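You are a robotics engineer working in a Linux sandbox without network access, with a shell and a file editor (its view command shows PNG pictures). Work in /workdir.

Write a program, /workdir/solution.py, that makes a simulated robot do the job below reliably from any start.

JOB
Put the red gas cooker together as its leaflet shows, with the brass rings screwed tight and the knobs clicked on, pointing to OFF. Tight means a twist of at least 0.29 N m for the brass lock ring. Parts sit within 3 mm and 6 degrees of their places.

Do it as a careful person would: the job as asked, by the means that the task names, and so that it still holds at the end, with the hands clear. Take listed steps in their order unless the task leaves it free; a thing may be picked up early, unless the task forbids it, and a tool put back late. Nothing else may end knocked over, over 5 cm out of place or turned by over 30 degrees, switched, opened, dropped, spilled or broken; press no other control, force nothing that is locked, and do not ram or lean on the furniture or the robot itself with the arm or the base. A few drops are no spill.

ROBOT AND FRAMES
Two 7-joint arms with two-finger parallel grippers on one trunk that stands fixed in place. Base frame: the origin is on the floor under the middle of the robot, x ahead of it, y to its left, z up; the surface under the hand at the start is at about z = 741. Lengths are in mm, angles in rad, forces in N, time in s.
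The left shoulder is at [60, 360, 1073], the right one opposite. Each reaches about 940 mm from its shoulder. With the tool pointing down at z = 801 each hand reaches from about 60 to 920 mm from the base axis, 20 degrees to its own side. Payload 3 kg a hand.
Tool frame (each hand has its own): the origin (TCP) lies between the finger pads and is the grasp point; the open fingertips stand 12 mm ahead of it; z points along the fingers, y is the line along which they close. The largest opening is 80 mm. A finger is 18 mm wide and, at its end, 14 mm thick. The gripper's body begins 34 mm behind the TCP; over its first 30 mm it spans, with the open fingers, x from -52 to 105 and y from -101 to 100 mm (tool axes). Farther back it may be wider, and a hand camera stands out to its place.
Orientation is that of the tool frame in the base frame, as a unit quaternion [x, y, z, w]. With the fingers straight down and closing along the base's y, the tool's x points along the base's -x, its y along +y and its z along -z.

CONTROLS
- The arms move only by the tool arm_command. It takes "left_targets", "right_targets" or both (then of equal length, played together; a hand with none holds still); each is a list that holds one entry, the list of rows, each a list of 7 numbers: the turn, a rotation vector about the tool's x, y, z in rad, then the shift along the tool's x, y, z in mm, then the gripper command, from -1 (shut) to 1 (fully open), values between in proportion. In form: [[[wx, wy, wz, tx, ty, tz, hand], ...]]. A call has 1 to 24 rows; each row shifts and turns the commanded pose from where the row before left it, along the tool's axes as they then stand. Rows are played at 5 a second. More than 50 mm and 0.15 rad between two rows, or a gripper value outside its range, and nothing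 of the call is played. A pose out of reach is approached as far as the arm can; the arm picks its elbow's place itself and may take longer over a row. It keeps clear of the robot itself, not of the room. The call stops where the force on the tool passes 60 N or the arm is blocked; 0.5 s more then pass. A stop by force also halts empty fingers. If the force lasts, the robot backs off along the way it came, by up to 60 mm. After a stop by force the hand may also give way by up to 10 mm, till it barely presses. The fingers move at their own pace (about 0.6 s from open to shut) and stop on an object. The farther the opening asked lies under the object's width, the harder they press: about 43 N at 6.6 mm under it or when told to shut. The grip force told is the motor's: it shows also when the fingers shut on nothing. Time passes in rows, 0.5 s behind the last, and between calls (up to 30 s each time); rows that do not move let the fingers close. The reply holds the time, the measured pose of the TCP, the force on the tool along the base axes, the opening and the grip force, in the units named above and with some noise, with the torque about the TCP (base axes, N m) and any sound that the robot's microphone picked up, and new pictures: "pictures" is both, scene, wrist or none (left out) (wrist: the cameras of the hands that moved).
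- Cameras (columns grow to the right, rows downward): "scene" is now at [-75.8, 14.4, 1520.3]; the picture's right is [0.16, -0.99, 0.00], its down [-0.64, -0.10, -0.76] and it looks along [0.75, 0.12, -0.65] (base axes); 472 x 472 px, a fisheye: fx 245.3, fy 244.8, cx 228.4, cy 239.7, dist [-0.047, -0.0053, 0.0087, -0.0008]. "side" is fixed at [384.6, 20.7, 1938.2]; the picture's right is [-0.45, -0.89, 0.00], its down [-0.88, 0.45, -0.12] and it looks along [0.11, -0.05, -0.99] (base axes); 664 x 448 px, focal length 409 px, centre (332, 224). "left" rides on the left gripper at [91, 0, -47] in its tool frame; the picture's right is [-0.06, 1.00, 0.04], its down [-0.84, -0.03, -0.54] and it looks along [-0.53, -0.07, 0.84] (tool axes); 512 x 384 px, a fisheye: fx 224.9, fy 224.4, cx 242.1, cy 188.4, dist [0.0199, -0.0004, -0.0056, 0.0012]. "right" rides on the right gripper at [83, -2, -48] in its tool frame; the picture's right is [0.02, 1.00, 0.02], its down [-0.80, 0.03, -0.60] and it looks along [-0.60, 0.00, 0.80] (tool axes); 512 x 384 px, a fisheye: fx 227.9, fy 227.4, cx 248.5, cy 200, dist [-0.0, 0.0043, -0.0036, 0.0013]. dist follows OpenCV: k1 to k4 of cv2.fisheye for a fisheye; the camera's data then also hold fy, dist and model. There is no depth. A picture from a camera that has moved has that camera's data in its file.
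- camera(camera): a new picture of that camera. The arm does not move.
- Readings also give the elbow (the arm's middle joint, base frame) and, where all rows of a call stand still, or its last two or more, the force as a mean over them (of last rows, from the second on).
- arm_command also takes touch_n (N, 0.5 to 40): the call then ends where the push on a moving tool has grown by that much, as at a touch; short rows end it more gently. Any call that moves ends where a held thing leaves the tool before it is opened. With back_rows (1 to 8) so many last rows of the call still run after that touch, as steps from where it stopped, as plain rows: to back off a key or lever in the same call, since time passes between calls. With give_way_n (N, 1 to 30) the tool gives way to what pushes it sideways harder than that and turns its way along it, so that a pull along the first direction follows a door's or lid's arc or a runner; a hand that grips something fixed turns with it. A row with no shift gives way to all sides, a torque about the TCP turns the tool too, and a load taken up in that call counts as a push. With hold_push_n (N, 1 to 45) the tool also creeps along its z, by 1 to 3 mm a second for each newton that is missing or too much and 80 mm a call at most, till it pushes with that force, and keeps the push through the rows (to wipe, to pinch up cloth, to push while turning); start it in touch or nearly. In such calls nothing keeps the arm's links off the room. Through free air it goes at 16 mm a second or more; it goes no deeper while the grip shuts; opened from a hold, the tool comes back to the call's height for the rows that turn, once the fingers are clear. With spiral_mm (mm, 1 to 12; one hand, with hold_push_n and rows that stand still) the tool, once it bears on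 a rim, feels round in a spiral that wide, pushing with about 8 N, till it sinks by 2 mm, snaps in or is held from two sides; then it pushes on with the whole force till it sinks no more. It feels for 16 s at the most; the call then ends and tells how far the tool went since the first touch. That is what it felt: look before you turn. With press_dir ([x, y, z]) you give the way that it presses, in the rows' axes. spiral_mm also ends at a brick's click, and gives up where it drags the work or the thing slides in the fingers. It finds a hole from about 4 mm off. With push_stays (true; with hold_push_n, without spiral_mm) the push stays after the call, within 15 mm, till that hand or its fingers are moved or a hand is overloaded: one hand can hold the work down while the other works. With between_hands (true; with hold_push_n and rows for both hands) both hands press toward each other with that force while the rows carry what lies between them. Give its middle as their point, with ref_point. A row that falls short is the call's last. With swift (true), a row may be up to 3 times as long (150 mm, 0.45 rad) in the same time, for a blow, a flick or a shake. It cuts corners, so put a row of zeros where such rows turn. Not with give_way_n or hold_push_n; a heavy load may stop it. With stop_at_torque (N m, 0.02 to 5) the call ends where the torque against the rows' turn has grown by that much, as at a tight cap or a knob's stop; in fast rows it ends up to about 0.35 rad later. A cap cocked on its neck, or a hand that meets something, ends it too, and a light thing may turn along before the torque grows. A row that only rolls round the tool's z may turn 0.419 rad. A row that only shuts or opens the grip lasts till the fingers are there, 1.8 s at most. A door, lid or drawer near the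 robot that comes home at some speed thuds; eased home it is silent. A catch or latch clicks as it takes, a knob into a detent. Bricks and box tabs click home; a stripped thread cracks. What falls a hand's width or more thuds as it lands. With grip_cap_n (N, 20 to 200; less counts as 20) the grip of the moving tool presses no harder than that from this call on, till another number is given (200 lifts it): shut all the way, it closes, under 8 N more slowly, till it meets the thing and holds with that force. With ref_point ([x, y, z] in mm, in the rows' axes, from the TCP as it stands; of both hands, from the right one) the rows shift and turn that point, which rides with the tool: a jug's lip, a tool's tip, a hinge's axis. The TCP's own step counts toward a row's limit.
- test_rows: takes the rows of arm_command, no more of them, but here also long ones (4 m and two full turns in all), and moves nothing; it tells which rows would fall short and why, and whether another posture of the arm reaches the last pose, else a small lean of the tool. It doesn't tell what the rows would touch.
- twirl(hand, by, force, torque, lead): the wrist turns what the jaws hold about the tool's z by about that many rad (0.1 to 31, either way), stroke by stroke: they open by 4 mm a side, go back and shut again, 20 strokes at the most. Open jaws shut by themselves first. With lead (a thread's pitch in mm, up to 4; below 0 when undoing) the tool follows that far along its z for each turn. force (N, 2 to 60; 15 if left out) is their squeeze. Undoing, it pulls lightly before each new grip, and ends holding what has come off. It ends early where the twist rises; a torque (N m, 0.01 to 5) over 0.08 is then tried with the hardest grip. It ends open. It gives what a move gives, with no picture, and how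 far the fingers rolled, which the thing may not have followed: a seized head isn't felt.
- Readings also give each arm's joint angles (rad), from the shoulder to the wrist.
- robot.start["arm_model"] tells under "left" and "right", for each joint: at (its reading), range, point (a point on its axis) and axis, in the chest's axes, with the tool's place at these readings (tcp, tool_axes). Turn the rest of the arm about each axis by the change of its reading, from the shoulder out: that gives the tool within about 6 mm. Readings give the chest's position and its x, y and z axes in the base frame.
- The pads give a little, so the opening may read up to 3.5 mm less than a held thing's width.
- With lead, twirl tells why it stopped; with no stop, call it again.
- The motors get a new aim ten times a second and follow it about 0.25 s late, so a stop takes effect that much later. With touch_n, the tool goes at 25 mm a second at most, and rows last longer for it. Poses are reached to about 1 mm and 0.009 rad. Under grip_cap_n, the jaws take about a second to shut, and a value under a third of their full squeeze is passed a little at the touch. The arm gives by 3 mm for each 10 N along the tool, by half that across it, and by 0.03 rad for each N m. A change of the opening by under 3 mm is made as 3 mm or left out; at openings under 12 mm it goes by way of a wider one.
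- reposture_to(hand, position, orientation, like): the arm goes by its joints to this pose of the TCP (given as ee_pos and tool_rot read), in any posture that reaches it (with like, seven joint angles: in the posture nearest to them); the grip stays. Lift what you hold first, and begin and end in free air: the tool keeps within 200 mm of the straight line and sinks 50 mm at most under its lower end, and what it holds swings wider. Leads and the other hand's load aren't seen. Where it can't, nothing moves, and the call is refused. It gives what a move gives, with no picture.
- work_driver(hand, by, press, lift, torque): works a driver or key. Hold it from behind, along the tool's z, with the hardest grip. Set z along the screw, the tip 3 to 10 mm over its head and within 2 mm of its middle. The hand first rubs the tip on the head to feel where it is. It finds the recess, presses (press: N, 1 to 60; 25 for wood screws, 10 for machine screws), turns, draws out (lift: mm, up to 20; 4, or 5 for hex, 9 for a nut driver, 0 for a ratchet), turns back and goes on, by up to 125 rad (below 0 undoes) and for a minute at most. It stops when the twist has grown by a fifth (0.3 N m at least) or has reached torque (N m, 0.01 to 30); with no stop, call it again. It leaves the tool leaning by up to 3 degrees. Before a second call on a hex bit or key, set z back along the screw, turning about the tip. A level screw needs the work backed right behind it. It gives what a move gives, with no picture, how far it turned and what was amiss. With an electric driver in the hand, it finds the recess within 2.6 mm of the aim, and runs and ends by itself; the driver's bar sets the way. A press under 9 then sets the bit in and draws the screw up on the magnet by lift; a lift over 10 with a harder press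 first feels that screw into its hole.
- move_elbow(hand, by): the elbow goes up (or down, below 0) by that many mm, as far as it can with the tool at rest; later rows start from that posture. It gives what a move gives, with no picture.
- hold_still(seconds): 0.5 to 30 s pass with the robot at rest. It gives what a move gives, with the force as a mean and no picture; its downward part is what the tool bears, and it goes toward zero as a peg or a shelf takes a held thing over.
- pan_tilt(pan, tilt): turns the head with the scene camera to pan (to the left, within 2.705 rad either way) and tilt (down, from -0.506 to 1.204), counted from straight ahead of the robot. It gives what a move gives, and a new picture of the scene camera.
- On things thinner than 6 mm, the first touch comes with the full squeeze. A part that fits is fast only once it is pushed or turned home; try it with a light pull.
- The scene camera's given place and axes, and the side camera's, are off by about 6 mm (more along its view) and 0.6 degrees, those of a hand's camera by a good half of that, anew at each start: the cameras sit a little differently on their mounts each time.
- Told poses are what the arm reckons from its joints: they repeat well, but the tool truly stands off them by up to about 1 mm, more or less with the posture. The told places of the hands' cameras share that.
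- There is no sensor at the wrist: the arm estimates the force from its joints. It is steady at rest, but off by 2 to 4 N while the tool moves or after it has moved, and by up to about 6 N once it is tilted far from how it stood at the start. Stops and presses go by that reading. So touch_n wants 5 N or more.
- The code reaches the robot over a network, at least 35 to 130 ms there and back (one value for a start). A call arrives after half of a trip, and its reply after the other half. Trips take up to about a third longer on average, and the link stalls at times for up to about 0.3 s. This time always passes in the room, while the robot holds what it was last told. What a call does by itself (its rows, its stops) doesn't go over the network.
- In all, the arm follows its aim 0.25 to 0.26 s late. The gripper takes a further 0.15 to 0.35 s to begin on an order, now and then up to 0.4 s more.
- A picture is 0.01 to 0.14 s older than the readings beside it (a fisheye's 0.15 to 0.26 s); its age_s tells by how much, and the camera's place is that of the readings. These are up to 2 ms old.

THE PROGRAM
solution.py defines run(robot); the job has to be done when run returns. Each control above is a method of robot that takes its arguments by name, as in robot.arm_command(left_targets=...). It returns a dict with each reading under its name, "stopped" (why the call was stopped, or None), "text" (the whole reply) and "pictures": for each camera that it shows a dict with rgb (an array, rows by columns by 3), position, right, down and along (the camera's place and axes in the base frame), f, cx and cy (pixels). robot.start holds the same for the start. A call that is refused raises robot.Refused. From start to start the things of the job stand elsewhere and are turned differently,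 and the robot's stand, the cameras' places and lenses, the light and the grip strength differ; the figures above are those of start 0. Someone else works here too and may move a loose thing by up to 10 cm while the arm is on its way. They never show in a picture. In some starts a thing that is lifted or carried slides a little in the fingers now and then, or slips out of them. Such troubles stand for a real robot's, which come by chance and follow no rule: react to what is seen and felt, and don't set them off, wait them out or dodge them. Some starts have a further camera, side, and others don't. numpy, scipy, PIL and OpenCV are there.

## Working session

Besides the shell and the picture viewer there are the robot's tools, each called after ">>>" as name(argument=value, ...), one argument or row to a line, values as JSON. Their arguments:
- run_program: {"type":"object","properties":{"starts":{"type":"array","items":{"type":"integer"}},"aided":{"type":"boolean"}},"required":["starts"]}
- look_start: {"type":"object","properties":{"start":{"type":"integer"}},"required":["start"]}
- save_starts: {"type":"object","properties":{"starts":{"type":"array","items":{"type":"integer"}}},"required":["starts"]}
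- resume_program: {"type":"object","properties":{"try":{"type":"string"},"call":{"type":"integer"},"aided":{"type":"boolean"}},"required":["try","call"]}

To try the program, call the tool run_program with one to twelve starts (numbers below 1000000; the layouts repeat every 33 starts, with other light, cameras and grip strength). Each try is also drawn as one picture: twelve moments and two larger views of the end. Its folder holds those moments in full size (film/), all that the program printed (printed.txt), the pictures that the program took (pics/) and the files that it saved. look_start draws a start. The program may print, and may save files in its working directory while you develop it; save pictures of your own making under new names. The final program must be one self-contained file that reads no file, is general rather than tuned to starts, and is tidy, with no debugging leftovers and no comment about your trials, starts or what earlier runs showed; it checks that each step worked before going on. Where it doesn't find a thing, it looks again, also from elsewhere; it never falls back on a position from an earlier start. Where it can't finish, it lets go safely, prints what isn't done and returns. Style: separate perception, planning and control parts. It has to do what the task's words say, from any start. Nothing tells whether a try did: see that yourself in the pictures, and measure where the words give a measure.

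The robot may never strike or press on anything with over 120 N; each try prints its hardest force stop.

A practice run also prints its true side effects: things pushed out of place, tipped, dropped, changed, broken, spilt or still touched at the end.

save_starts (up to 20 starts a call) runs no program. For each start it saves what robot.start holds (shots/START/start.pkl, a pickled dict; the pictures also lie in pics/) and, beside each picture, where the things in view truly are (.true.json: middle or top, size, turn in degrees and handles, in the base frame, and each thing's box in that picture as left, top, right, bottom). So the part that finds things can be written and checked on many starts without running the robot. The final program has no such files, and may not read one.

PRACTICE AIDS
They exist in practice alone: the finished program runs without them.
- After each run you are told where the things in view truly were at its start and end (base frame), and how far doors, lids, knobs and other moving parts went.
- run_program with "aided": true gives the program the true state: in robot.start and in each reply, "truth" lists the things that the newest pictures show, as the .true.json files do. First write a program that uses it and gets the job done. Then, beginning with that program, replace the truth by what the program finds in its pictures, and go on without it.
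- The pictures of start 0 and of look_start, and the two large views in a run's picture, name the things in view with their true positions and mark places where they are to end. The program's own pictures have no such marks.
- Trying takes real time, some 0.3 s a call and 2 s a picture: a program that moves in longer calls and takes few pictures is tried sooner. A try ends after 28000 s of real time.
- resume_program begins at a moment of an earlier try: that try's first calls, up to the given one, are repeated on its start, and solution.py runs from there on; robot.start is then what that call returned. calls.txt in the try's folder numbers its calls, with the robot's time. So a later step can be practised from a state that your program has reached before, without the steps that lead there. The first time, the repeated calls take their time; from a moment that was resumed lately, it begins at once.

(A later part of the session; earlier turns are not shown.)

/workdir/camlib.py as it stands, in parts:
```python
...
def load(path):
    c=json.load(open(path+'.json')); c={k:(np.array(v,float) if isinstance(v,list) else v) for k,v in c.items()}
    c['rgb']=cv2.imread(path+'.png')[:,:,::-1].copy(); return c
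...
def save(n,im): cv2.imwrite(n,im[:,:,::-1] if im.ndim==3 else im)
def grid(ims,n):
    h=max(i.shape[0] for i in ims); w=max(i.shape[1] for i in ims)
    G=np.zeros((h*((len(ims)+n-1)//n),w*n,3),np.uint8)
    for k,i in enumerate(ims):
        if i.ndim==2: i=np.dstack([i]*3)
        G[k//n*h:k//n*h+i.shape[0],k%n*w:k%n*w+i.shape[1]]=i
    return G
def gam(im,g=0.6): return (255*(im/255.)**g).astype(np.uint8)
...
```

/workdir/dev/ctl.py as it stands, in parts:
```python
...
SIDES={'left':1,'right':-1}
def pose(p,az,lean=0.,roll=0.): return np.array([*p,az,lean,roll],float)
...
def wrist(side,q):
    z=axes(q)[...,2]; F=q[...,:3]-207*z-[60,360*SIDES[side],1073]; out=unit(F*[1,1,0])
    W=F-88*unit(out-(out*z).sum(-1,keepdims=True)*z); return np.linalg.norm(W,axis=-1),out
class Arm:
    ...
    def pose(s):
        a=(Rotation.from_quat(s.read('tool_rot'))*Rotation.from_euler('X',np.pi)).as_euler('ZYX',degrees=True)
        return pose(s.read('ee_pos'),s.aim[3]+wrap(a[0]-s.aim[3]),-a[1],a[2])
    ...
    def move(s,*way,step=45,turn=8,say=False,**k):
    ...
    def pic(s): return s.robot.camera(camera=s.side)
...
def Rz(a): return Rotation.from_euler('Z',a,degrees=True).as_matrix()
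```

View /workdir/v/a.png

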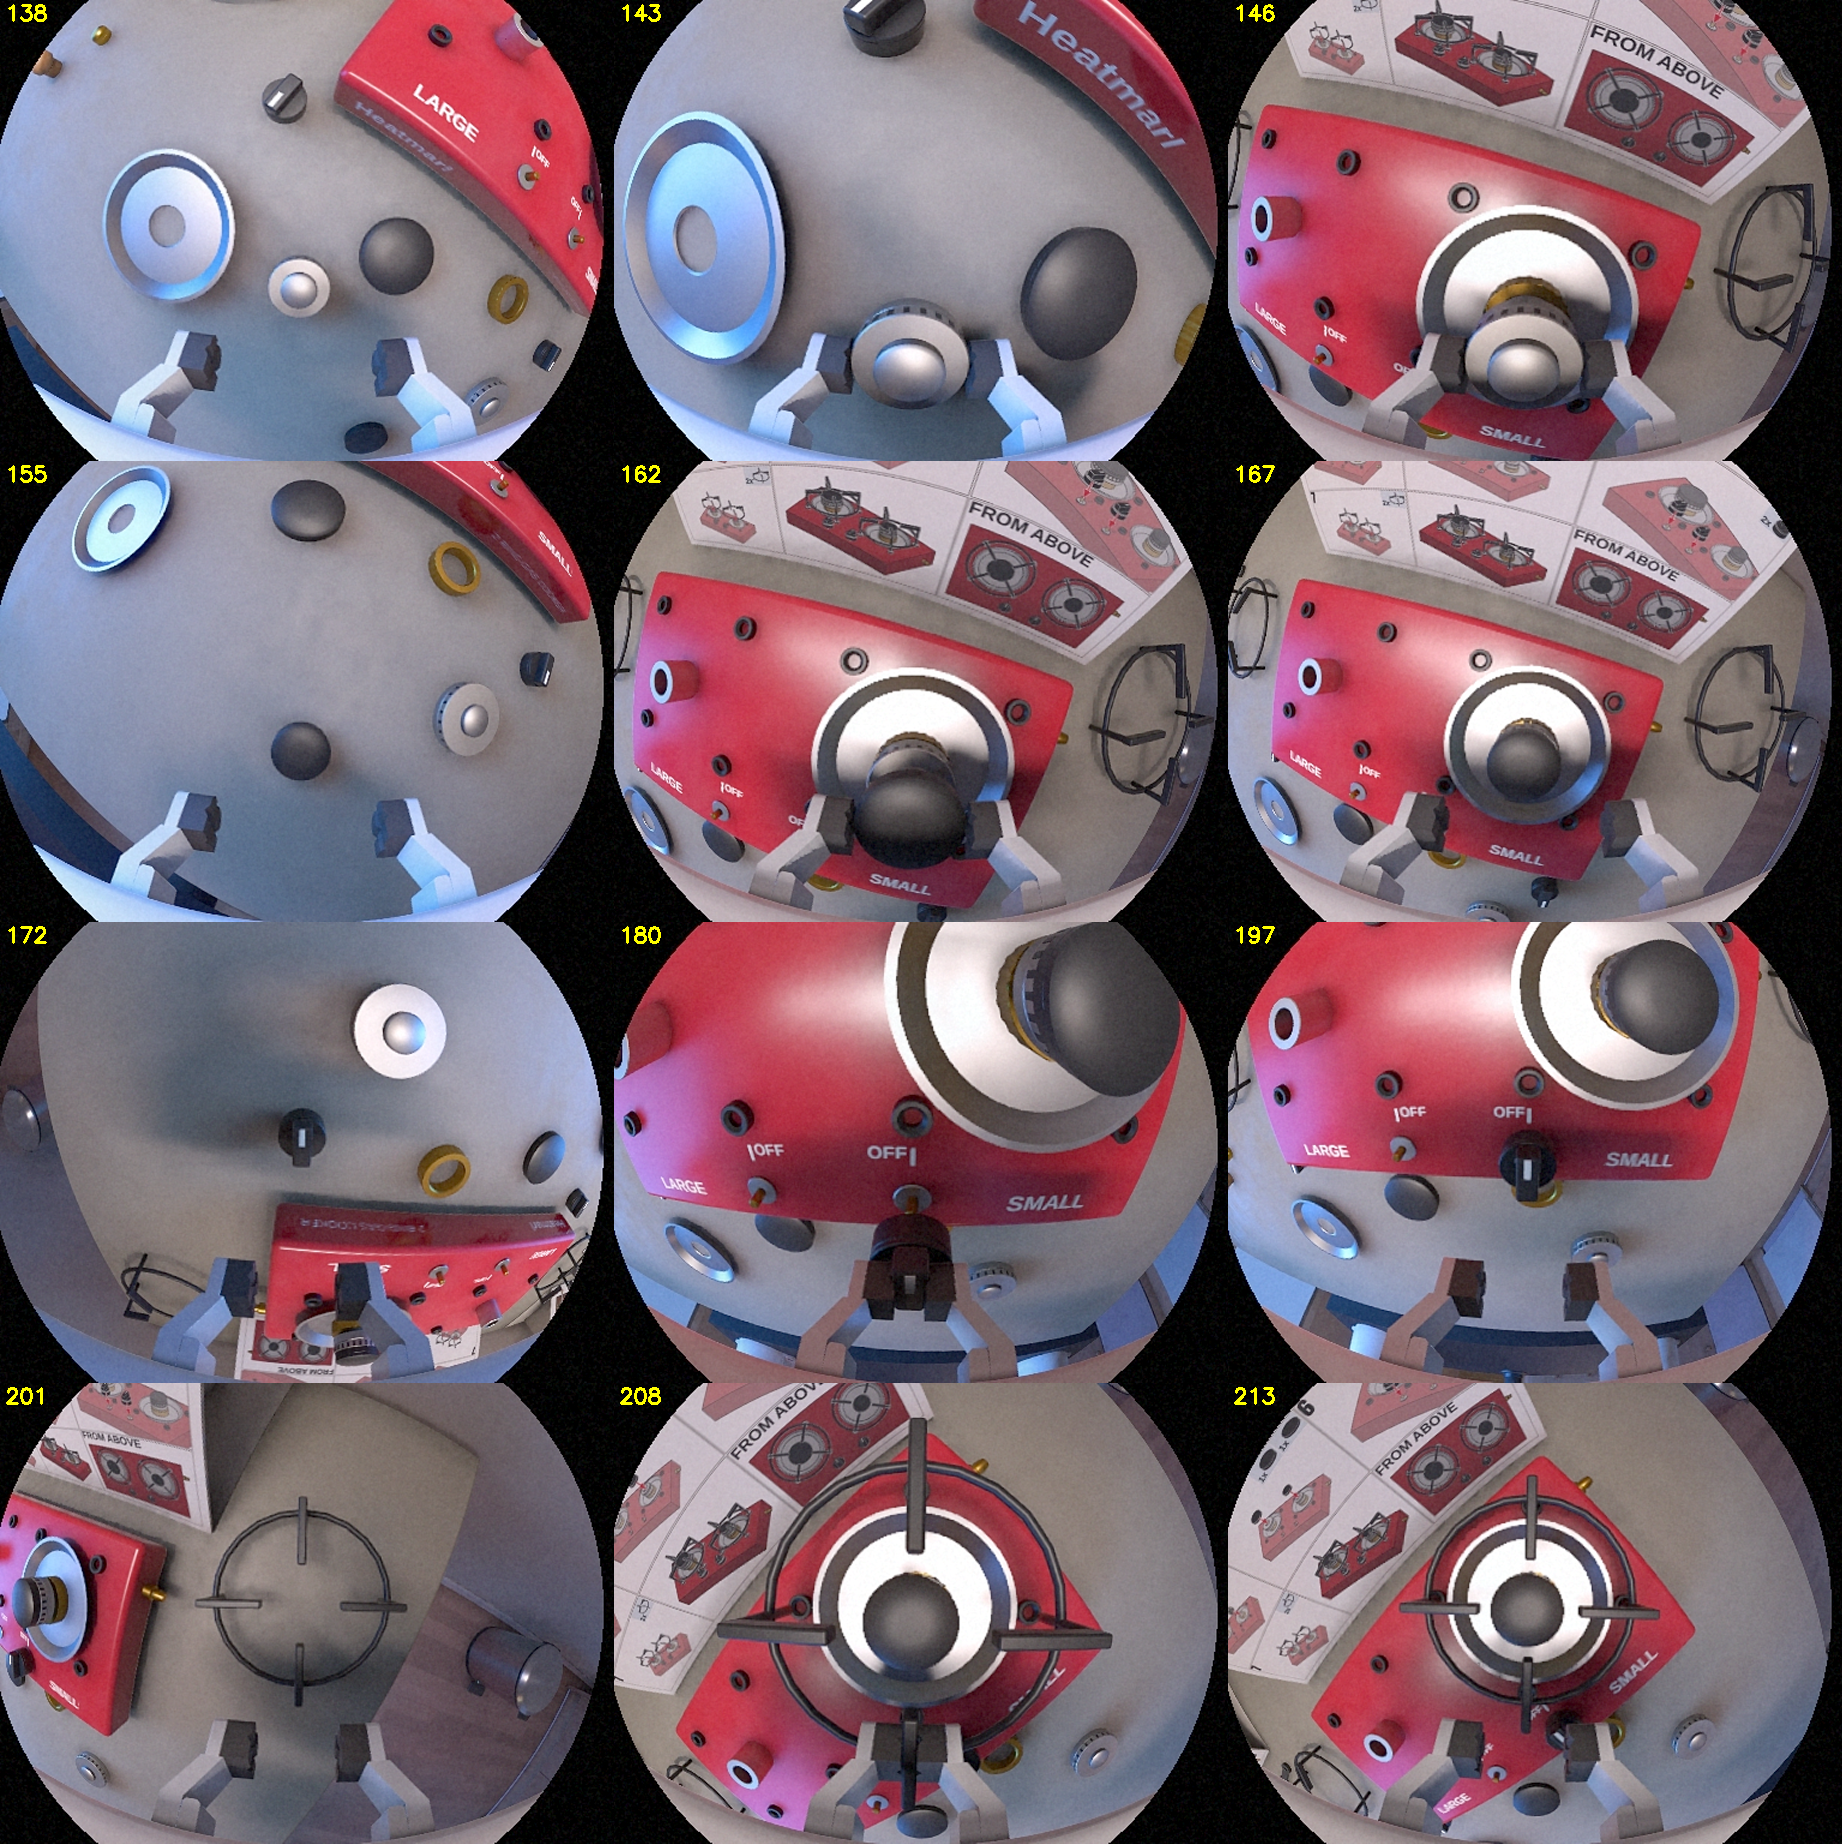

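```bash
cd /workdir && cat dev/ctl.py > solution.py && cat >> solution.py <<'E'
def run(robot):
    A={s:Arm(robot,s) for s in SIDES}; D={'start':robot.start,'survey':[],'cal':[]}; TT={}
    def shot(a,key):
        r=a.pic(); D[key].append((a.side,r['pictures'][a.side],a.pose()))
        for t in r['truth']: TT[(t['name'],tuple(t.get('centre',[])))]=t
    for a in A.values(): a.move(pose([470,400*a.sign,1030],180*a.sign))
    for a in A.values():
        s=a.sign
        for x,y,az in ((470,400,180),(470,100,180),(720,120,170),(760,380,180)):
            a.move(pose([x,y*s,1030],az*s)); shot(a,'survey')
        c=[t for t in TT.values() if t['name']=='gas cooker'][0]; T=np.array(c['centre'])+Rz(c['yaw'])@[-10-30*s,-15,14]
        arm=np.degrees(np.arctan2(T[1]-360*s,T[0]-60))
        for az,lean,back,up in ((180,0,10,150),(90,0,-20,150),(15,30,70,135)):
            q=pose(T+Rz(arm+az*s)@[-back if lean else -back*0,0,up],arm+az*s,lean)
            while wrist(a.side,q)[0]>690: q[:3]-=5*wrist(a.side,q)[1]
            a.move(q); shot(a,'cal')
        a.move(pose([520,420*s,1030],90*s))
    D['truth']=list(TT.values()); pickle.dump(D,open('data.pkl','wb'))
E
```

```text
(no output)
```

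>>> run_program(
  starts=[33,34,35,36,37,38,39,40,41,42,43,44],
  aided=true,
)

```text
start 33: the program ran to its end; ended at 46 s after 32 calls; force stops 0; side effects: none; picture: runs/019_start33/film.png
truly, at the start (base frame, mm): gas cooker middle [741.0, -49.0, 781.0], turned -100.0 degrees; drip bowl middle [525.0, 286.0, 748.0], turned -138.0 degrees; large flame spreader middle [552.0, -171.0, 752.0], turned 102.0 degrees; large burner cover middle [384.0, -74.0, 747.0], turned 27.0 degrees; round pot stand middle [805.0, 246.0, 770.0], turned -98.0 degrees; drip bowl middle [638.0, -359.0, 748.0], turned 87.0 degrees; small flame spreader middle [555.0, -18.0, 752.0], turned 165.0 degrees; small burner cover middle [517.0, -256.0, 747.0], turned 27.0 degrees; round pot stand middle [832.0, -362.0, 770.0], turned -103.0 degrees; brass lock ring middle [406.0, 78.0, 748.0], turned -29.0 degrees; cooker knob middle [604.0, -30.0, 754.0], turned -37.0 degrees; brass lock ring middle [525.0, 96.0, 748.0], turned 166.0 degrees; cooker knob middle [350.0, -145.0, 754.0], turned 87.0 degrees; thumb nut middle [694.0, 404.0, 748.0], turned 106.0 degrees; brass dome middle [665.0, 457.0, 750.0], turned 119.0 degrees; wooden crank grip middle [616.0, 480.0, 761.0], turned 77.0 degrees
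truly, at the end (base frame, mm): gas cooker middle [741.0, -49.0, 781.0], turned -100.0 degrees; drip bowl middle [525.0, 286.0, 748.0], turned -138.0 degrees; large flame spreader middle [552.0, -171.0, 752.0], turned 102.0 degrees; large burner cover middle [384.0, -74.0, 747.0], turned 27.0 degrees; round pot stand middle [805.0, 246.0, 770.0], turned -98.0 degrees; drip bowl middle [638.0, -359.0, 748.0], turned 87.0 degrees; small flame spreader middle [555.0, -18.0, 752.0], turned 165.0 degrees; small burner cover middle [517.0, -256.0, 747.0], turned 27.0 degrees; round pot stand middle [832.0, -362.0, 770.0], turned -103.0 degrees; brass lock ring middle [406.0, 78.0, 748.0], turned -29.0 degrees; cooker knob middle [604.0, -30.0, 754.0], turned -37.0 degrees; brass lock ring middle [525.0, 96.0, 748.0], turned 166.0 degrees; cooker knob middle [350.0, -145.0, 754.0], turned 87.0 degrees; wooden crank grip middle [616.0, 480.0, 761.0], turned 77.0 degrees; brass dome middle [665.0, 457.0, 750.0], turned 119.0 degrees; thumb nut middle [694.0, 404.0, 748.0], turned 106.0 degrees

start 34: the program ran to its end; ended at 46 s after 32 calls; force stops 0; side effects: none; picture: runs/019_start34/film.png
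truly, at the start (base frame, mm): gas cooker middle [746.0, -155.0, 780.0], turned -92.0 degrees; drip bowl middle [539.0, 165.0, 746.0], turned -96.0 degrees; large flame spreader middle [506.0, -247.0, 750.0], turned 121.0 degrees; large burner cover middle [414.0, -239.0, 745.0], turned -169.0 degrees; round pot stand middle [781.0, 113.0, 769.0], turned -110.0 degrees; drip bowl middle [629.0, -507.0, 746.0], turned -6.0 degrees; small flame spreader middle [650.0, 100.0, 750.0], turned -116.0 degrees; small burner cover middle [526.0, -14.0, 745.0], turned 51.0 degrees; round pot stand middle [902.0, -546.0, 769.0], turned 168.0 degrees; brass lock ring middle [582.0, -396.0, 746.0], turned 85.0 degrees; cooker knob middle [357.0, -175.0, 752.0], turned 157.0 degrees; brass lock ring middle [608.0, -16.0, 746.0], turned -91.0 degrees; cooker knob middle [422.0, -310.0, 752.0], turned 174.0 degrees
truly, at the end (base frame, mm): gas cooker middle [746.0, -155.0, 780.0], turned -92.0 degrees; drip bowl middle [539.0, 165.0, 746.0], turned -96.0 degrees; large flame spreader middle [506.0, -247.0, 750.0], turned 121.0 degrees; large burner cover middle [414.0, -239.0, 745.0], turned -169.0 degrees; round pot stand middle [781.0, 113.0, 769.0], turned -110.0 degrees; drip bowl middle [629.0, -507.0, 746.0], turned -6.0 degrees; small flame spreader middle [650.0, 100.0, 750.0], turned -116.0 degrees; small burner cover middle [526.0, -14.0, 745.0], turned 51.0 degrees; round pot stand middle [902.0, -546.0, 769.0], turned 168.0 degrees; brass lock ring middle [582.0, -396.0, 746.0], turned 85.0 degrees; cooker knob middle [357.0, -175.0, 752.0], turned 157.0 degrees; brass lock ring middle [608.0, -16.0, 746.0], turned -91.0 degrees; cooker knob middle [422.0,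 -310.0, 752.0], turned 174.0 degrees; wooden crank grip middle [607.0, 387.0, 761.0], turned 41.0 degrees; nylon spacer middle [646.0, 345.0, 750.0], turned -137.0 degrees; brass dome middle [611.0, 290.0, 749.0], turned 56.0 degrees

start 35: the program ran to its end; ended at 49 s after 32 calls; force stops 0; side effects: none; picture: runs/019_start35/film.png
truly, at the start (base frame, mm): gas cooker middle [779.0, -14.0, 782.0], turned -90.0 degrees; drip bowl middle [539.0, 236.0, 746.0], turned 119.0 degrees; large flame spreader middle [538.0, -119.0, 751.0], turned 77.0 degrees; large burner cover middle [613.0, 74.0, 745.0], turned 73.0 degrees; round pot stand middle [805.0, 328.0, 771.0], turned -87.0 degrees; drip bowl middle [558.0, -332.0, 746.0], turned 87.0 degrees; small flame spreader middle [557.0, 126.0, 751.0], turned -116.0 degrees; small burner cover middle [450.0, -17.0, 745.0], turned -108.0 degrees; round pot stand middle [873.0, -315.0, 771.0], turned 64.0 degrees; brass lock ring middle [480.0, -184.0, 746.0], turned 67.0 degrees; cooker knob middle [616.0, -169.0, 753.0], turned 95.0 degrees; brass lock ring middle [637.0, -50.0, 746.0], turned -153.0 degrees; cooker knob middle [666.0, 205.0, 753.0], turned 83.0 degrees; brass dome middle [657.0, 427.0, 748.0], turned 114.0 degrees; wooden crank grip middle [602.0, 486.0, 760.0], turned 46.0 degrees; thumb nut middle [745.0, 428.0, 747.0], turned 100.0 degrees
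truly, at the end (base frame, mm): gas cooker middle [779.0, -14.0, 782.0], turned -90.0 degrees; drip bowl middle [539.0, 236.0, 746.0], turned 119.0 degrees; large flame spreader middle [538.0, -119.0, 751.0], turned 77.0 degrees; large burner cover middle [613.0, 74.0, 745.0], turned 73.0 degrees; round pot stand middle [805.0, 328.0, 771.0], turned -87.0 degrees; drip bowl middle [558.0, -332.0, 746.0], turned 87.0 degrees; small flame spreader middle [557.0, 126.0, 751.0], turned -116.0 degrees; small burner cover middle [450.0, -17.0, 745.0], turned -108.0 degrees; round pot stand middle [873.0, -315.0, 771.0], turned 64.0 degrees; brass lock ring middle [480.0, -184.0, 746.0], turned 67.0 degrees; cooker knob middle [616.0, -169.0, 753.0], turned 95.0 degrees; brass lock ring middle [637.0, -50.0, 746.0], turned -153.0 degrees; cooker knob middle [666.0, 205.0, 753.0], turned 83.0 degrees; wooden crank grip middle [602.0, 486.0, 760.0], turned 46.0 degrees; brass dome middle [657.0, 427.0, 748.0], turned 114.0 degrees; nylon spacer middle [642.0, 591.0, 749.0], turned -91.0 degrees

start 36: the program ran to its end; ended at 47 s after 32 calls; force stops 0; side effects: none; picture: runs/019_start36/film.png
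truly, at the start (base frame, mm): gas cooker middle [765.0, 102.0, 776.0], turned -82.0 degrees; drip bowl middle [593.0, 446.0, 742.0], turned 71.0 degrees; large flame spreader middle [559.0, -42.0, 746.0], turned 29.0 degrees; large burner cover middle [540.0, 75.0, 741.0], turned 117.0 degrees; round pot stand middle [837.0, 426.0, 765.0], turned -104.0 degrees; drip bowl middle [607.0, -213.0, 742.0], turned -108.0 degrees; small flame spreader middle [748.0, -181.0, 746.0], turned -2.0 degrees; small burner cover middle [415.0, 116.0, 741.0], turned 84.0 degrees; round pot stand middle [886.0, -212.0, 765.0], turned 72.0 degrees; brass lock ring middle [414.0, -23.0, 742.0], turned 111.0 degrees; cooker knob middle [574.0, 192.0, 748.0], turned -45.0 degrees; brass lock ring middle [443.0, -110.0, 742.0], turned 54.0 degrees; cooker knob middle [481.0, 244.0, 748.0], turned 136.0 degrees; wooden crank grip middle [505.0, 587.0, 755.0], turned 116.0 degrees; brass dome middle [584.0, 569.0, 744.0], turned 69.0 degrees; thumb nut middle [658.0, 562.0, 742.0], turned 83.0 degrees
truly, at the end (base frame, mm): gas cooker middle [765.0, 102.0, 776.0], turned -82.0 degrees; drip bowl middle [593.0, 446.0, 742.0], turned 71.0 degrees; large flame spreader middle [559.0, -42.0, 746.0], turned 29.0 degrees; large burner cover middle [540.0, 75.0, 741.0], turned 117.0 degrees; round pot stand middle [837.0, 426.0, 765.0], turned -104.0 degrees; drip bowl middle [607.0, -213.0, 742.0], turned -108.0 degrees; small flame spreader middle [748.0, -181.0, 746.0], turned -2.0 degrees; small burner cover middle [415.0, 116.0, 741.0], turned 84.0 degrees; round pot stand middle [886.0, -212.0, 765.0], turned 72.0 degrees; brass lock ring middle [414.0, -23.0, 742.0], turned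 111.0 degrees; cooker knob middle [574.0, 192.0, 748.0], turned -45.0 degrees; brass lock ring middle [443.0, -110.0, 742.0], turned 54.0 degrees; cooker knob middle [481.0, 244.0, 748.0], turned 136.0 degrees; wooden crank grip middle [505.0, 587.0, 755.0], turned 116.0 degrees; brass dome middle [584.0, 569.0, 744.0], turned 69.0 degrees; thumb nut middle [658.0, 562.0, 742.0], turned 83.0 degrees

start 37: the program ran to its end; ended at 47 s after 32 calls; force stops 0; side effects: none; picture: runs/019_start37/film.png
truly, at the start (base frame, mm): gas cooker middle [764.0, -66.0, 787.0], turned -101.0 degrees; drip bowl middle [535.0, 243.0, 752.0], turned -179.0 degrees; large flame spreader middle [546.0, -101.0, 757.0], turned -13.0 degrees; large burner cover middle [589.0, 35.0, 751.0], turned 114.0 degrees; round pot stand middle [770.0, 277.0, 776.0], turned -95.0 degrees; drip bowl middle [565.0, -393.0, 752.0], turned 113.0 degrees; small flame spreader middle [444.0, 45.0, 757.0], turned -168.0 degrees; small burner cover middle [604.0, 170.0, 751.0], turned -44.0 degrees; round pot stand middle [740.0, -395.0, 776.0], turned -166.0 degrees; brass lock ring middle [443.0, -52.0, 752.0], turned -70.0 degrees; cooker knob middle [452.0, -113.0, 759.0], turned 50.0 degrees; brass lock ring middle [533.0, 92.0, 752.0], turned 129.0 degrees; cooker knob middle [527.0, -184.0, 759.0], turned -56.0 degrees; thumb nut middle [705.0, 393.0, 752.0], turned 91.0 degrees; brass dome middle [635.0, 425.0, 754.0], turned 92.0 degrees; thumb nut middle [679.0, 472.0, 752.0], turned 86.0 degrees
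truly, at the end (base frame, mm): gas cooker middle [764.0, -66.0, 787.0], turned -101.0 degrees; drip bowl middle [535.0, 243.0, 752.0], turned -179.0 degrees; large flame spreader middle [546.0, -101.0, 757.0], turned -13.0 degrees; large burner cover middle [589.0, 35.0, 751.0], turned 114.0 degrees; round pot stand middle [770.0, 277.0, 776.0], turned -95.0 degrees; drip bowl middle [565.0, -393.0, 752.0], turned 113.0 degrees; small flame spreader middle [444.0, 45.0, 757.0], turned -168.0 degrees; small burner cover middle [604.0, 170.0, 751.0], turned -44.0 degrees; round pot stand middle [740.0, -395.0, 776.0], turned -166.0 degrees; brass lock ring middle [443.0, -52.0, 752.0], turned -70.0 degrees; cooker knob middle [452.0, -113.0, 759.0], turned 50.0 degrees; brass lock ring middle [533.0, 92.0, 752.0], turned 129.0 degrees; cooker knob middle [527.0, -184.0, 759.0], turned -56.0 degrees; wooden crank grip middle [616.0, 504.0, 764.0], turned 140.0 degrees; brass dome middle [635.0, 425.0, 754.0], turned 92.0 degrees; thumb nut middle [679.0, 472.0, 752.0], turned 86.0 degrees

start 38: the program ran to its end; ended at 45 s after 32 calls; force stops 0; side effects: none; picture: runs/019_start38/film.png
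truly, at the start (base frame, mm): gas cooker middle [752.0, -200.0, 791.0], turned -96.0 degrees; drip bowl middle [689.0, 151.0, 753.0], turned 166.0 degrees; large flame spreader middle [358.0, -192.0, 758.0], turned -175.0 degrees; large burner cover middle [503.0, -210.0, 752.0], turned -132.0 degrees; round pot stand middle [922.0, 136.0, 779.0], turned 83.0 degrees; drip bowl middle [576.0, -466.0, 753.0], turned 64.0 degrees; small flame spreader middle [479.0, -287.0, 758.0], turned -145.0 degrees; small burner cover middle [562.0, -11.0, 752.0], turned 178.0 degrees; round pot stand middle [821.0, -523.0, 779.0], turned 35.0 degrees; brass lock ring middle [621.0, 72.0, 753.0], turned -172.0 degrees; cooker knob middle [615.0, -34.0, 760.0], turned -115.0 degrees; brass lock ring middle [559.0, 98.0, 753.0], turned 42.0 degrees; cooker knob middle [556.0, -271.0, 760.0], turned -39.0 degrees; wooden crank grip middle [584.0, 288.0, 766.0], turned 83.0 degrees
truly, at the end (base frame, mm): gas cooker middle [752.0, -200.0, 791.0], turned -96.0 degrees; drip bowl middle [689.0, 151.0, 753.0], turned 166.0 degrees; large flame spreader middle [358.0, -192.0, 758.0], turned -175.0 degrees; large burner cover middle [503.0, -210.0, 752.0], turned -132.0 degrees; round pot stand middle [922.0, 136.0, 779.0], turned 83.0 degrees; drip bowl middle [576.0, -466.0, 753.0], turned 64.0 degrees; small flame spreader middle [479.0, -287.0, 758.0], turned -145.0 degrees; small burner cover middle [562.0, -11.0, 752.0], turned 178.0 degrees; round pot stand middle [821.0, -523.0, 779.0], turned 35.0 degrees; brass lock ring middle [621.0, 72.0, 753.0], turned -172.0 degrees; cooker knob middle [615.0, -34.0, 760.0], turned -115.0 degrees; brass lock ring middle [559.0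, 98.0, 753.0], turned 42.0 degrees; cooker knob middle [556.0, -271.0, 760.0], turned -39.0 degrees; wooden crank grip middle [584.0, 288.0, 766.0], turned 83.0 degrees; nylon spacer middle [647.0, 408.0, 755.0], turned -115.0 degrees; thumb nut middle [702.0, 403.0, 753.0], turned 80.0 degrees

start 39: the program ran to its end; ended at 43 s after 32 calls; force stops 0; side effects: none; picture: runs/019_start39/film.png
truly, at the start (base frame, mm): gas cooker middle [743.0, 27.0, 777.0], turned -82.0 degrees; drip bowl middle [574.0, 347.0, 739.0], turned 118.0 degrees; large flame spreader middle [421.0, -70.0, 743.0], turned -59.0 degrees; large burner cover middle [569.0, 87.0, 738.0], turned 82.0 degrees; round pot stand middle [829.0, 348.0, 765.0], turned -169.0 degrees; drip bowl middle [549.0, -330.0, 739.0], turned 86.0 degrees; small flame spreader middle [573.0, -166.0, 743.0], turned -157.0 degrees; small burner cover middle [493.0, 37.0, 738.0], turned 3.0 degrees; round pot stand middle [800.0, -299.0, 765.0], turned 123.0 degrees; brass lock ring middle [448.0, 90.0, 739.0], turned 22.0 degrees; cooker knob middle [557.0, 238.0, 746.0], turned -87.0 degrees; brass lock ring middle [401.0, 234.0, 739.0], turned 145.0 degrees; cooker knob middle [493.0, -48.0, 746.0], turned 129.0 degrees; brass dome middle [532.0, 444.0, 739.0], turned 62.0 degrees; wooden crank grip middle [528.0, 508.0, 750.0], turned 79.0 degrees
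truly, at the end (base frame, mm): gas cooker middle [743.0, 27.0, 777.0], turned -82.0 degrees; drip bowl middle [574.0, 347.0, 739.0], turned 118.0 degrees; large flame spreader middle [421.0, -70.0, 743.0], turned -59.0 degrees; large burner cover middle [569.0, 87.0, 738.0], turned 82.0 degrees; round pot stand middle [829.0, 348.0, 765.0], turned -169.0 degrees; drip bowl middle [549.0, -330.0, 739.0], turned 86.0 degrees; small flame spreader middle [573.0, -166.0, 743.0], turned -157.0 degrees; small burner cover middle [493.0, 37.0, 738.0], turned 3.0 degrees; round pot stand middle [800.0, -299.0, 765.0], turned 123.0 degrees; brass lock ring middle [448.0, 90.0, 739.0], turned 22.0 degrees; cooker knob middle [557.0, 238.0, 746.0], turned -87.0 degrees; brass lock ring middle [401.0, 234.0, 739.0], turned 145.0 degrees; cooker knob middle [493.0, -48.0, 746.0], turned 129.0 degrees; wooden crank grip middle [528.0, 508.0, 750.0], turned 79.0 degrees; brass dome middle [532.0, 444.0, 739.0], turned 62.0 degrees; thumb nut middle [606.0, 505.0, 738.0], turned 47.0 degrees

start 40: the program ran to its end; ended at 47 s after 32 calls; force stops 0; side effects: none; picture: runs/019_start40/film.png
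truly, at the start (base frame, mm): gas cooker middle [825.0, -209.0, 784.0], turned -96.0 degrees; drip bowl middle [670.0, 224.0, 748.0], turned -99.0 degrees; large flame spreader middle [693.0, 37.0, 753.0], turned -46.0 degrees; large burner cover middle [580.0, -94.0, 747.0], turned -167.0 degrees; round pot stand middle [878.0, 90.0, 772.0], turned 71.0 degrees; drip bowl middle [500.0, -491.0, 748.0], turned -132.0 degrees; small flame spreader middle [636.0, -314.0, 753.0], turned 33.0 degrees; small burner cover middle [549.0, 21.0, 747.0], turned -101.0 degrees; round pot stand middle [946.0, -527.0, 772.0], turned -122.0 degrees; brass lock ring middle [646.0, -197.0, 748.0], turned 160.0 degrees; cooker knob middle [469.0, -281.0, 754.0], turned 1.0 degrees; brass lock ring middle [488.0, -88.0, 748.0], turned -174.0 degrees; cooker knob middle [516.0, -206.0, 754.0], turned 109.0 degrees; wooden crank grip middle [642.0, 378.0, 762.0], turned 57.0 degrees
truly, at the end (base frame, mm): gas cooker middle [825.0, -209.0, 784.0], turned -96.0 degrees; drip bowl middle [670.0, 224.0, 748.0], turned -99.0 degrees; large flame spreader middle [693.0, 37.0, 753.0], turned -46.0 degrees; large burner cover middle [580.0, -94.0, 747.0], turned -167.0 degrees; round pot stand middle [878.0, 90.0, 772.0], turned 71.0 degrees; drip bowl middle [500.0, -491.0, 748.0], turned -132.0 degrees; small flame spreader middle [636.0, -314.0, 753.0], turned 33.0 degrees; small burner cover middle [549.0, 21.0, 747.0], turned -101.0 degrees; round pot stand middle [946.0, -527.0, 772.0], turned -122.0 degrees; brass lock ring middle [646.0, -197.0, 748.0], turned 160.0 degrees; cooker knob middle [469.0, -281.0, 754.0], turned 1.0 degrees; brass lock ring middle [488.0, -88.0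, 748.0], turned -174.0 degrees; cooker knob middle [516.0, -206.0, 754.0], turned 109.0 degrees; wooden crank grip middle [642.0, 378.0, 762.0], turned 57.0 degrees; nylon spacer middle [699.0, 403.0, 751.0], turned -74.0 degrees; brass dome middle [733.0, 321.0, 750.0], turned 35.0 degrees

start 41: the program ran to its end; ended at 45 s after 32 calls; force stops 0; side effects: none; picture: runs/019_start41/film.png
truly, at the start (base frame, mm): gas cooker middle [770.0, -22.0, 793.0], turned -89.0 degrees; drip bowl middle [652.0, 301.0, 756.0], turned 35.0 degrees; large flame spreader middle [599.0, 4.0, 761.0], turned 144.0 degrees; large burner cover middle [505.0, -330.0, 755.0], turned -136.0 degrees; round pot stand middle [905.0, 264.0, 781.0], turned 163.0 degrees; drip bowl middle [613.0, -381.0, 756.0], turned 100.0 degrees; small flame spreader middle [631.0, -87.0, 761.0], turned -165.0 degrees; small burner cover middle [593.0, -169.0, 755.0], turned -115.0 degrees; round pot stand middle [788.0, -337.0, 781.0], turned -163.0 degrees; brass lock ring middle [606.0, 92.0, 756.0], turned 79.0 degrees; cooker knob middle [410.0, 181.0, 763.0], turned -40.0 degrees; brass lock ring middle [488.0, 69.0, 756.0], turned -174.0 degrees; cooker knob middle [490.0, -81.0, 763.0], turned -72.0 degrees; brass dome middle [633.0, 405.0, 757.0], turned 76.0 degrees; wooden crank grip middle [584.0, 449.0, 768.0], turned 93.0 degrees
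truly, at the end (base frame, mm): gas cooker middle [770.0, -22.0, 793.0], turned -89.0 degrees; drip bowl middle [652.0, 301.0, 756.0], turned 35.0 degrees; large flame spreader middle [599.0, 4.0, 761.0], turned 144.0 degrees; large burner cover middle [505.0, -330.0, 755.0], turned -136.0 degrees; round pot stand middle [905.0, 264.0, 781.0], turned 163.0 degrees; drip bowl middle [613.0, -381.0, 756.0], turned 100.0 degrees; small flame spreader middle [631.0, -87.0, 761.0], turned -165.0 degrees; small burner cover middle [593.0, -169.0, 755.0], turned -115.0 degrees; round pot stand middle [788.0, -337.0, 781.0], turned -163.0 degrees; brass lock ring middle [606.0, 92.0, 756.0], turned 79.0 degrees; cooker knob middle [410.0, 181.0, 763.0], turned -40.0 degrees; brass lock ring middle [488.0, 69.0, 756.0], turned -174.0 degrees; cooker knob middle [490.0, -81.0, 763.0], turned -72.0 degrees; wooden crank grip middle [584.0, 449.0, 768.0], turned 93.0 degrees; brass dome middle [633.0, 405.0, 757.0], turned 76.0 degrees; nylon spacer middle [623.0, 533.0, 758.0], turned -149.0 degrees

start 42: the program ran to its end; ended at 46 s after 32 calls; force stops 0; side effects: none; picture: runs/019_start42/film.png
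truly, at the start (base frame, mm): gas cooker middle [771.0, 153.0, 783.0], turned -83.0 degrees; drip bowl middle [439.0, 459.0, 748.0], turned 49.0 degrees; large flame spreader middle [618.0, 76.0, 752.0], turned -97.0 degrees; large burner cover middle [406.0, 263.0, 747.0], turned -44.0 degrees; round pot stand middle [729.0, 471.0, 772.0], turned 4.0 degrees; drip bowl middle [553.0, -166.0, 748.0], turned -41.0 degrees; small flame spreader middle [549.0, -16.0, 752.0], turned -118.0 degrees; small burner cover middle [413.0, 182.0, 747.0], turned -159.0 degrees; round pot stand middle [759.0, -173.0, 772.0], turned -95.0 degrees; brass lock ring middle [600.0, 190.0, 748.0], turned -74.0 degrees; cooker knob middle [556.0, 350.0, 754.0], turned 81.0 degrees; brass lock ring middle [649.0, 9.0, 748.0], turned -122.0 degrees; cooker knob middle [446.0, -43.0, 754.0], turned 31.0 degrees; wooden crank grip middle [438.0, 600.0, 761.0], turned 149.0 degrees; thumb nut middle [611.0, 574.0, 749.0], turned 83.0 degrees; brass dome middle [518.0, 634.0, 750.0], turned 74.0 degrees
truly, at the end (base frame, mm): gas cooker middle [771.0, 153.0, 783.0], turned -83.0 degrees; drip bowl middle [439.0, 459.0, 748.0], turned 49.0 degrees; large flame spreader middle [618.0, 76.0, 752.0], turned -97.0 degrees; large burner cover middle [406.0, 263.0, 747.0], turned -44.0 degrees; round pot stand middle [729.0, 471.0, 772.0], turned 4.0 degrees; drip bowl middle [553.0, -166.0, 748.0], turned -41.0 degrees; small flame spreader middle [549.0, -16.0, 752.0], turned -118.0 degrees; small burner cover middle [413.0, 182.0, 747.0], turned -159.0 degrees; round pot stand middle [759.0, -173.0, 772.0], turned -95.0 degrees; brass lock ring middle [600.0, 190.0, 748.0], turned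 -74.0 degrees; cooker knob middle [556.0, 350.0, 754.0], turned 81.0 degrees; brass lock ring middle [649.0, 9.0, 748.0], turned -122.0 degrees; cooker knob middle [446.0, -43.0, 754.0], turned 31.0 degrees; thumb nut middle [611.0, 574.0, 749.0], turned 83.0 degrees; wooden crank grip middle [438.0, 600.0, 761.0], turned 149.0 degrees; brass dome middle [518.0, 634.0, 750.0], turned 74.0 degrees

start 43: the program ran to its end; ended at 47 s after 32 calls; force stops 0; side effects: none; picture: runs/019_start43/film.png
truly, at the start (base frame, mm): gas cooker middle [799.0, 39.0, 778.0], turned -89.0 degrees; drip bowl middle [490.0, 338.0, 743.0], turned -44.0 degrees; large flame spreader middle [567.0, 45.0, 748.0], turned 71.0 degrees; large burner cover middle [575.0, -76.0, 742.0], turned 70.0 degrees; round pot stand middle [874.0, 381.0, 767.0], turned -81.0 degrees; drip bowl middle [695.0, -204.0, 743.0], turned 105.0 degrees; small flame spreader middle [705.0, 286.0, 748.0], turned -113.0 degrees; small burner cover middle [453.0, -83.0, 742.0], turned -34.0 degrees; round pot stand middle [924.0, -249.0, 767.0], turned -103.0 degrees; brass lock ring middle [503.0, 216.0, 743.0], turned -126.0 degrees; cooker knob middle [445.0, 101.0, 749.0], turned 49.0 degrees; brass lock ring middle [628.0, 182.0, 743.0], turned -145.0 degrees; cooker knob middle [543.0, -278.0, 749.0], turned -106.0 degrees; brass dome middle [568.0, 528.0, 745.0], turned 63.0 degrees; thumb nut middle [631.0, 532.0, 743.0], turned 97.0 degrees; wooden crank grip middle [484.0, 564.0, 755.0], turned 40.0 degrees
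truly, at the end (base frame, mm): gas cooker middle [799.0, 39.0, 778.0], turned -89.0 degrees; drip bowl middle [490.0, 338.0, 743.0], turned -44.0 degrees; large flame spreader middle [567.0, 45.0, 748.0], turned 71.0 degrees; large burner cover middle [575.0, -76.0, 742.0], turned 70.0 degrees; round pot stand middle [874.0, 381.0, 767.0], turned -81.0 degrees; drip bowl middle [695.0, -204.0, 743.0], turned 105.0 degrees; small flame spreader middle [705.0, 286.0, 748.0], turned -113.0 degrees; small burner cover middle [453.0, -83.0, 742.0], turned -34.0 degrees; round pot stand middle [924.0, -249.0, 767.0], turned -103.0 degrees; brass lock ring middle [503.0, 216.0, 743.0], turned -126.0 degrees; cooker knob middle [445.0, 101.0, 749.0], turned 49.0 degrees; brass lock ring middle [628.0, 182.0, 743.0], turned -145.0 degrees; cooker knob middle [543.0, -278.0, 749.0], turned -106.0 degrees; brass dome middle [568.0, 528.0, 745.0], turned 63.0 degrees; wooden crank grip middle [484.0, 564.0, 755.0], turned 40.0 degrees; thumb nut middle [631.0, 532.0, 743.0], turned 97.0 degrees

start 44: the program ran to its end; ended at 44 s after 32 calls; force stops 0; side effects: none; picture: runs/019_start44/film.png
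truly, at the start (base frame, mm): gas cooker middle [742.0, 62.0, 774.0], turned -85.0 degrees; drip bowl middle [431.0, 366.0, 739.0], turned -141.0 degrees; large flame spreader middle [593.0, -91.0, 744.0], turned 88.0 degrees; large burner cover middle [577.0, -16.0, 739.0], turned -91.0 degrees; round pot stand middle [704.0, 389.0, 763.0], turned -93.0 degrees; drip bowl middle [537.0, -225.0, 739.0], turned 153.0 degrees; small flame spreader middle [446.0, -38.0, 744.0], turned -108.0 degrees; small burner cover middle [469.0, 167.0, 739.0], turned -6.0 degrees; round pot stand middle [762.0, -231.0, 763.0], turned -118.0 degrees; brass lock ring middle [414.0, 51.0, 739.0], turned 2.0 degrees; cooker knob middle [569.0, 281.0, 746.0], turned -43.0 degrees; brass lock ring middle [568.0, 139.0, 739.0], turned 85.0 degrees; cooker knob middle [501.0, -120.0, 746.0], turned -11.0 degrees; thumb nut middle [608.0, 482.0, 740.0], turned 83.0 degrees; brass dome middle [584.0, 555.0, 741.0], turned 86.0 degrees
truly, at the end (base frame, mm): gas cooker middle [742.0, 62.0, 774.0], turned -85.0 degrees; drip bowl middle [431.0, 366.0, 739.0], turned -141.0 degrees; large flame spreader middle [593.0, -91.0, 744.0], turned 88.0 degrees; large burner cover middle [577.0, -16.0, 739.0], turned -91.0 degrees; round pot stand middle [704.0, 389.0, 763.0], turned -93.0 degrees; drip bowl middle [537.0, -225.0, 739.0], turned 153.0 degrees; small flame spreader middle [446.0, -38.0, 744.0], turned -108.0 degrees; small burner cover middle [469.0, 167.0, 739.0], turned -6.0 degrees; round pot stand middle [762.0, -231.0, 763.0], turned -118.0 degrees; brass lock ring middle [414.0, 51.0, 739.0], turned 2.0 degrees; cooker knob middle [569.0, 281.0, 746.0], turned -43.0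 degrees; brass lock ring middle [568.0, 139.0, 739.0], turned 85.0 degrees; cooker knob middle [501.0, -120.0, 746.0], turned -11.0 degrees; thumb nut middle [608.0, 482.0, 740.0], turned 83.0 degrees; brass dome middle [584.0, 555.0, 741.0], turned 86.0 degrees; wooden crank grip middle [509.0, 613.0, 751.0], turned 105.0 degrees
```

```bash
cd /workdir; ls runs; cat runs/0*_start{3,4}?/printed.txt | cut -c1-250 | head -20; ls -la runs/*start33
```

```text
003_start2
004_start2
005_start2
006_start2
007_start2
008_start2
009_start2
010_start2
011_start2
012_start2
013_start2
014_start2
015_start2
016_start2
017_start2
018_start2
019_start33
019_start34
019_start35
019_start36
019_start37
019_start38
019_start39
019_start40
019_start41
019_start42
019_start43
019_start44
total 11704
drwxr-xr-x  4 agent agent     4096 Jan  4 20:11 .
drwxr-xr-x 30 agent agent     4096 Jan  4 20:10 ..
-rw-r--r--  1 agent agent      617 Jan  1  1970 calls.txt
-rw-r--r--  1 agent agent 11015832 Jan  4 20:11 data.pkl
drwxr-xr-x  2 agent agent     4096 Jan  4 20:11 film
-rw-r--r--  1 agent agent   941020 Jan  1  1970 film.png
drwxr-xr-x  2 agent agent     4096 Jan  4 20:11 pics
-rw-r--r--  1 agent agent        0 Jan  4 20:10 printed.txt
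-rw-r--r--  1 agent agent     3900 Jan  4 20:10 solution.py
```

```bash
cd /workdir && cat > dev/data.py <<'E'
import pickle,glob,sys; sys.path.insert(0,'/workdir')
from camlib import *
def data(s): return pickle.load(open(sorted(glob.glob(f'/workdir/runs/*_start{s}/data.pkl'))[-1],'rb'))
E
python -c "
import sys; sys.path.insert(0,'dev')
from data import *
D=data(40); print({k:v for k,v in D['survey'][0][1].items() if k!='rgb'})
save('v/a.png',grid([gam(p['rgb'],0.8) for _,p,_ in D['survey']+D['cal']],4))
save('v/b.png',grid([data(s)['survey'][1 if s%2 else 5][1]['rgb'] for s in range(33,45)],4))
"
```

```text
{'position': array([ 379.8,  404.2, 1078.9]), 'right': array([-0.0513,  0.9986,  0.0063]), 'down': array([0.8713, 0.0417, 0.489 ]), 'along': array([ 0.488 ,  0.0306, -0.8723]), 'f': 248.1, 'cx': 247.3, 'cy': 193.6, 'fy': 247.6, 'dist': array([-0.0575,  0.0024, -0.0018,  0.0014]), 'model': 'fisheye', 'age_s': 0.188}
```

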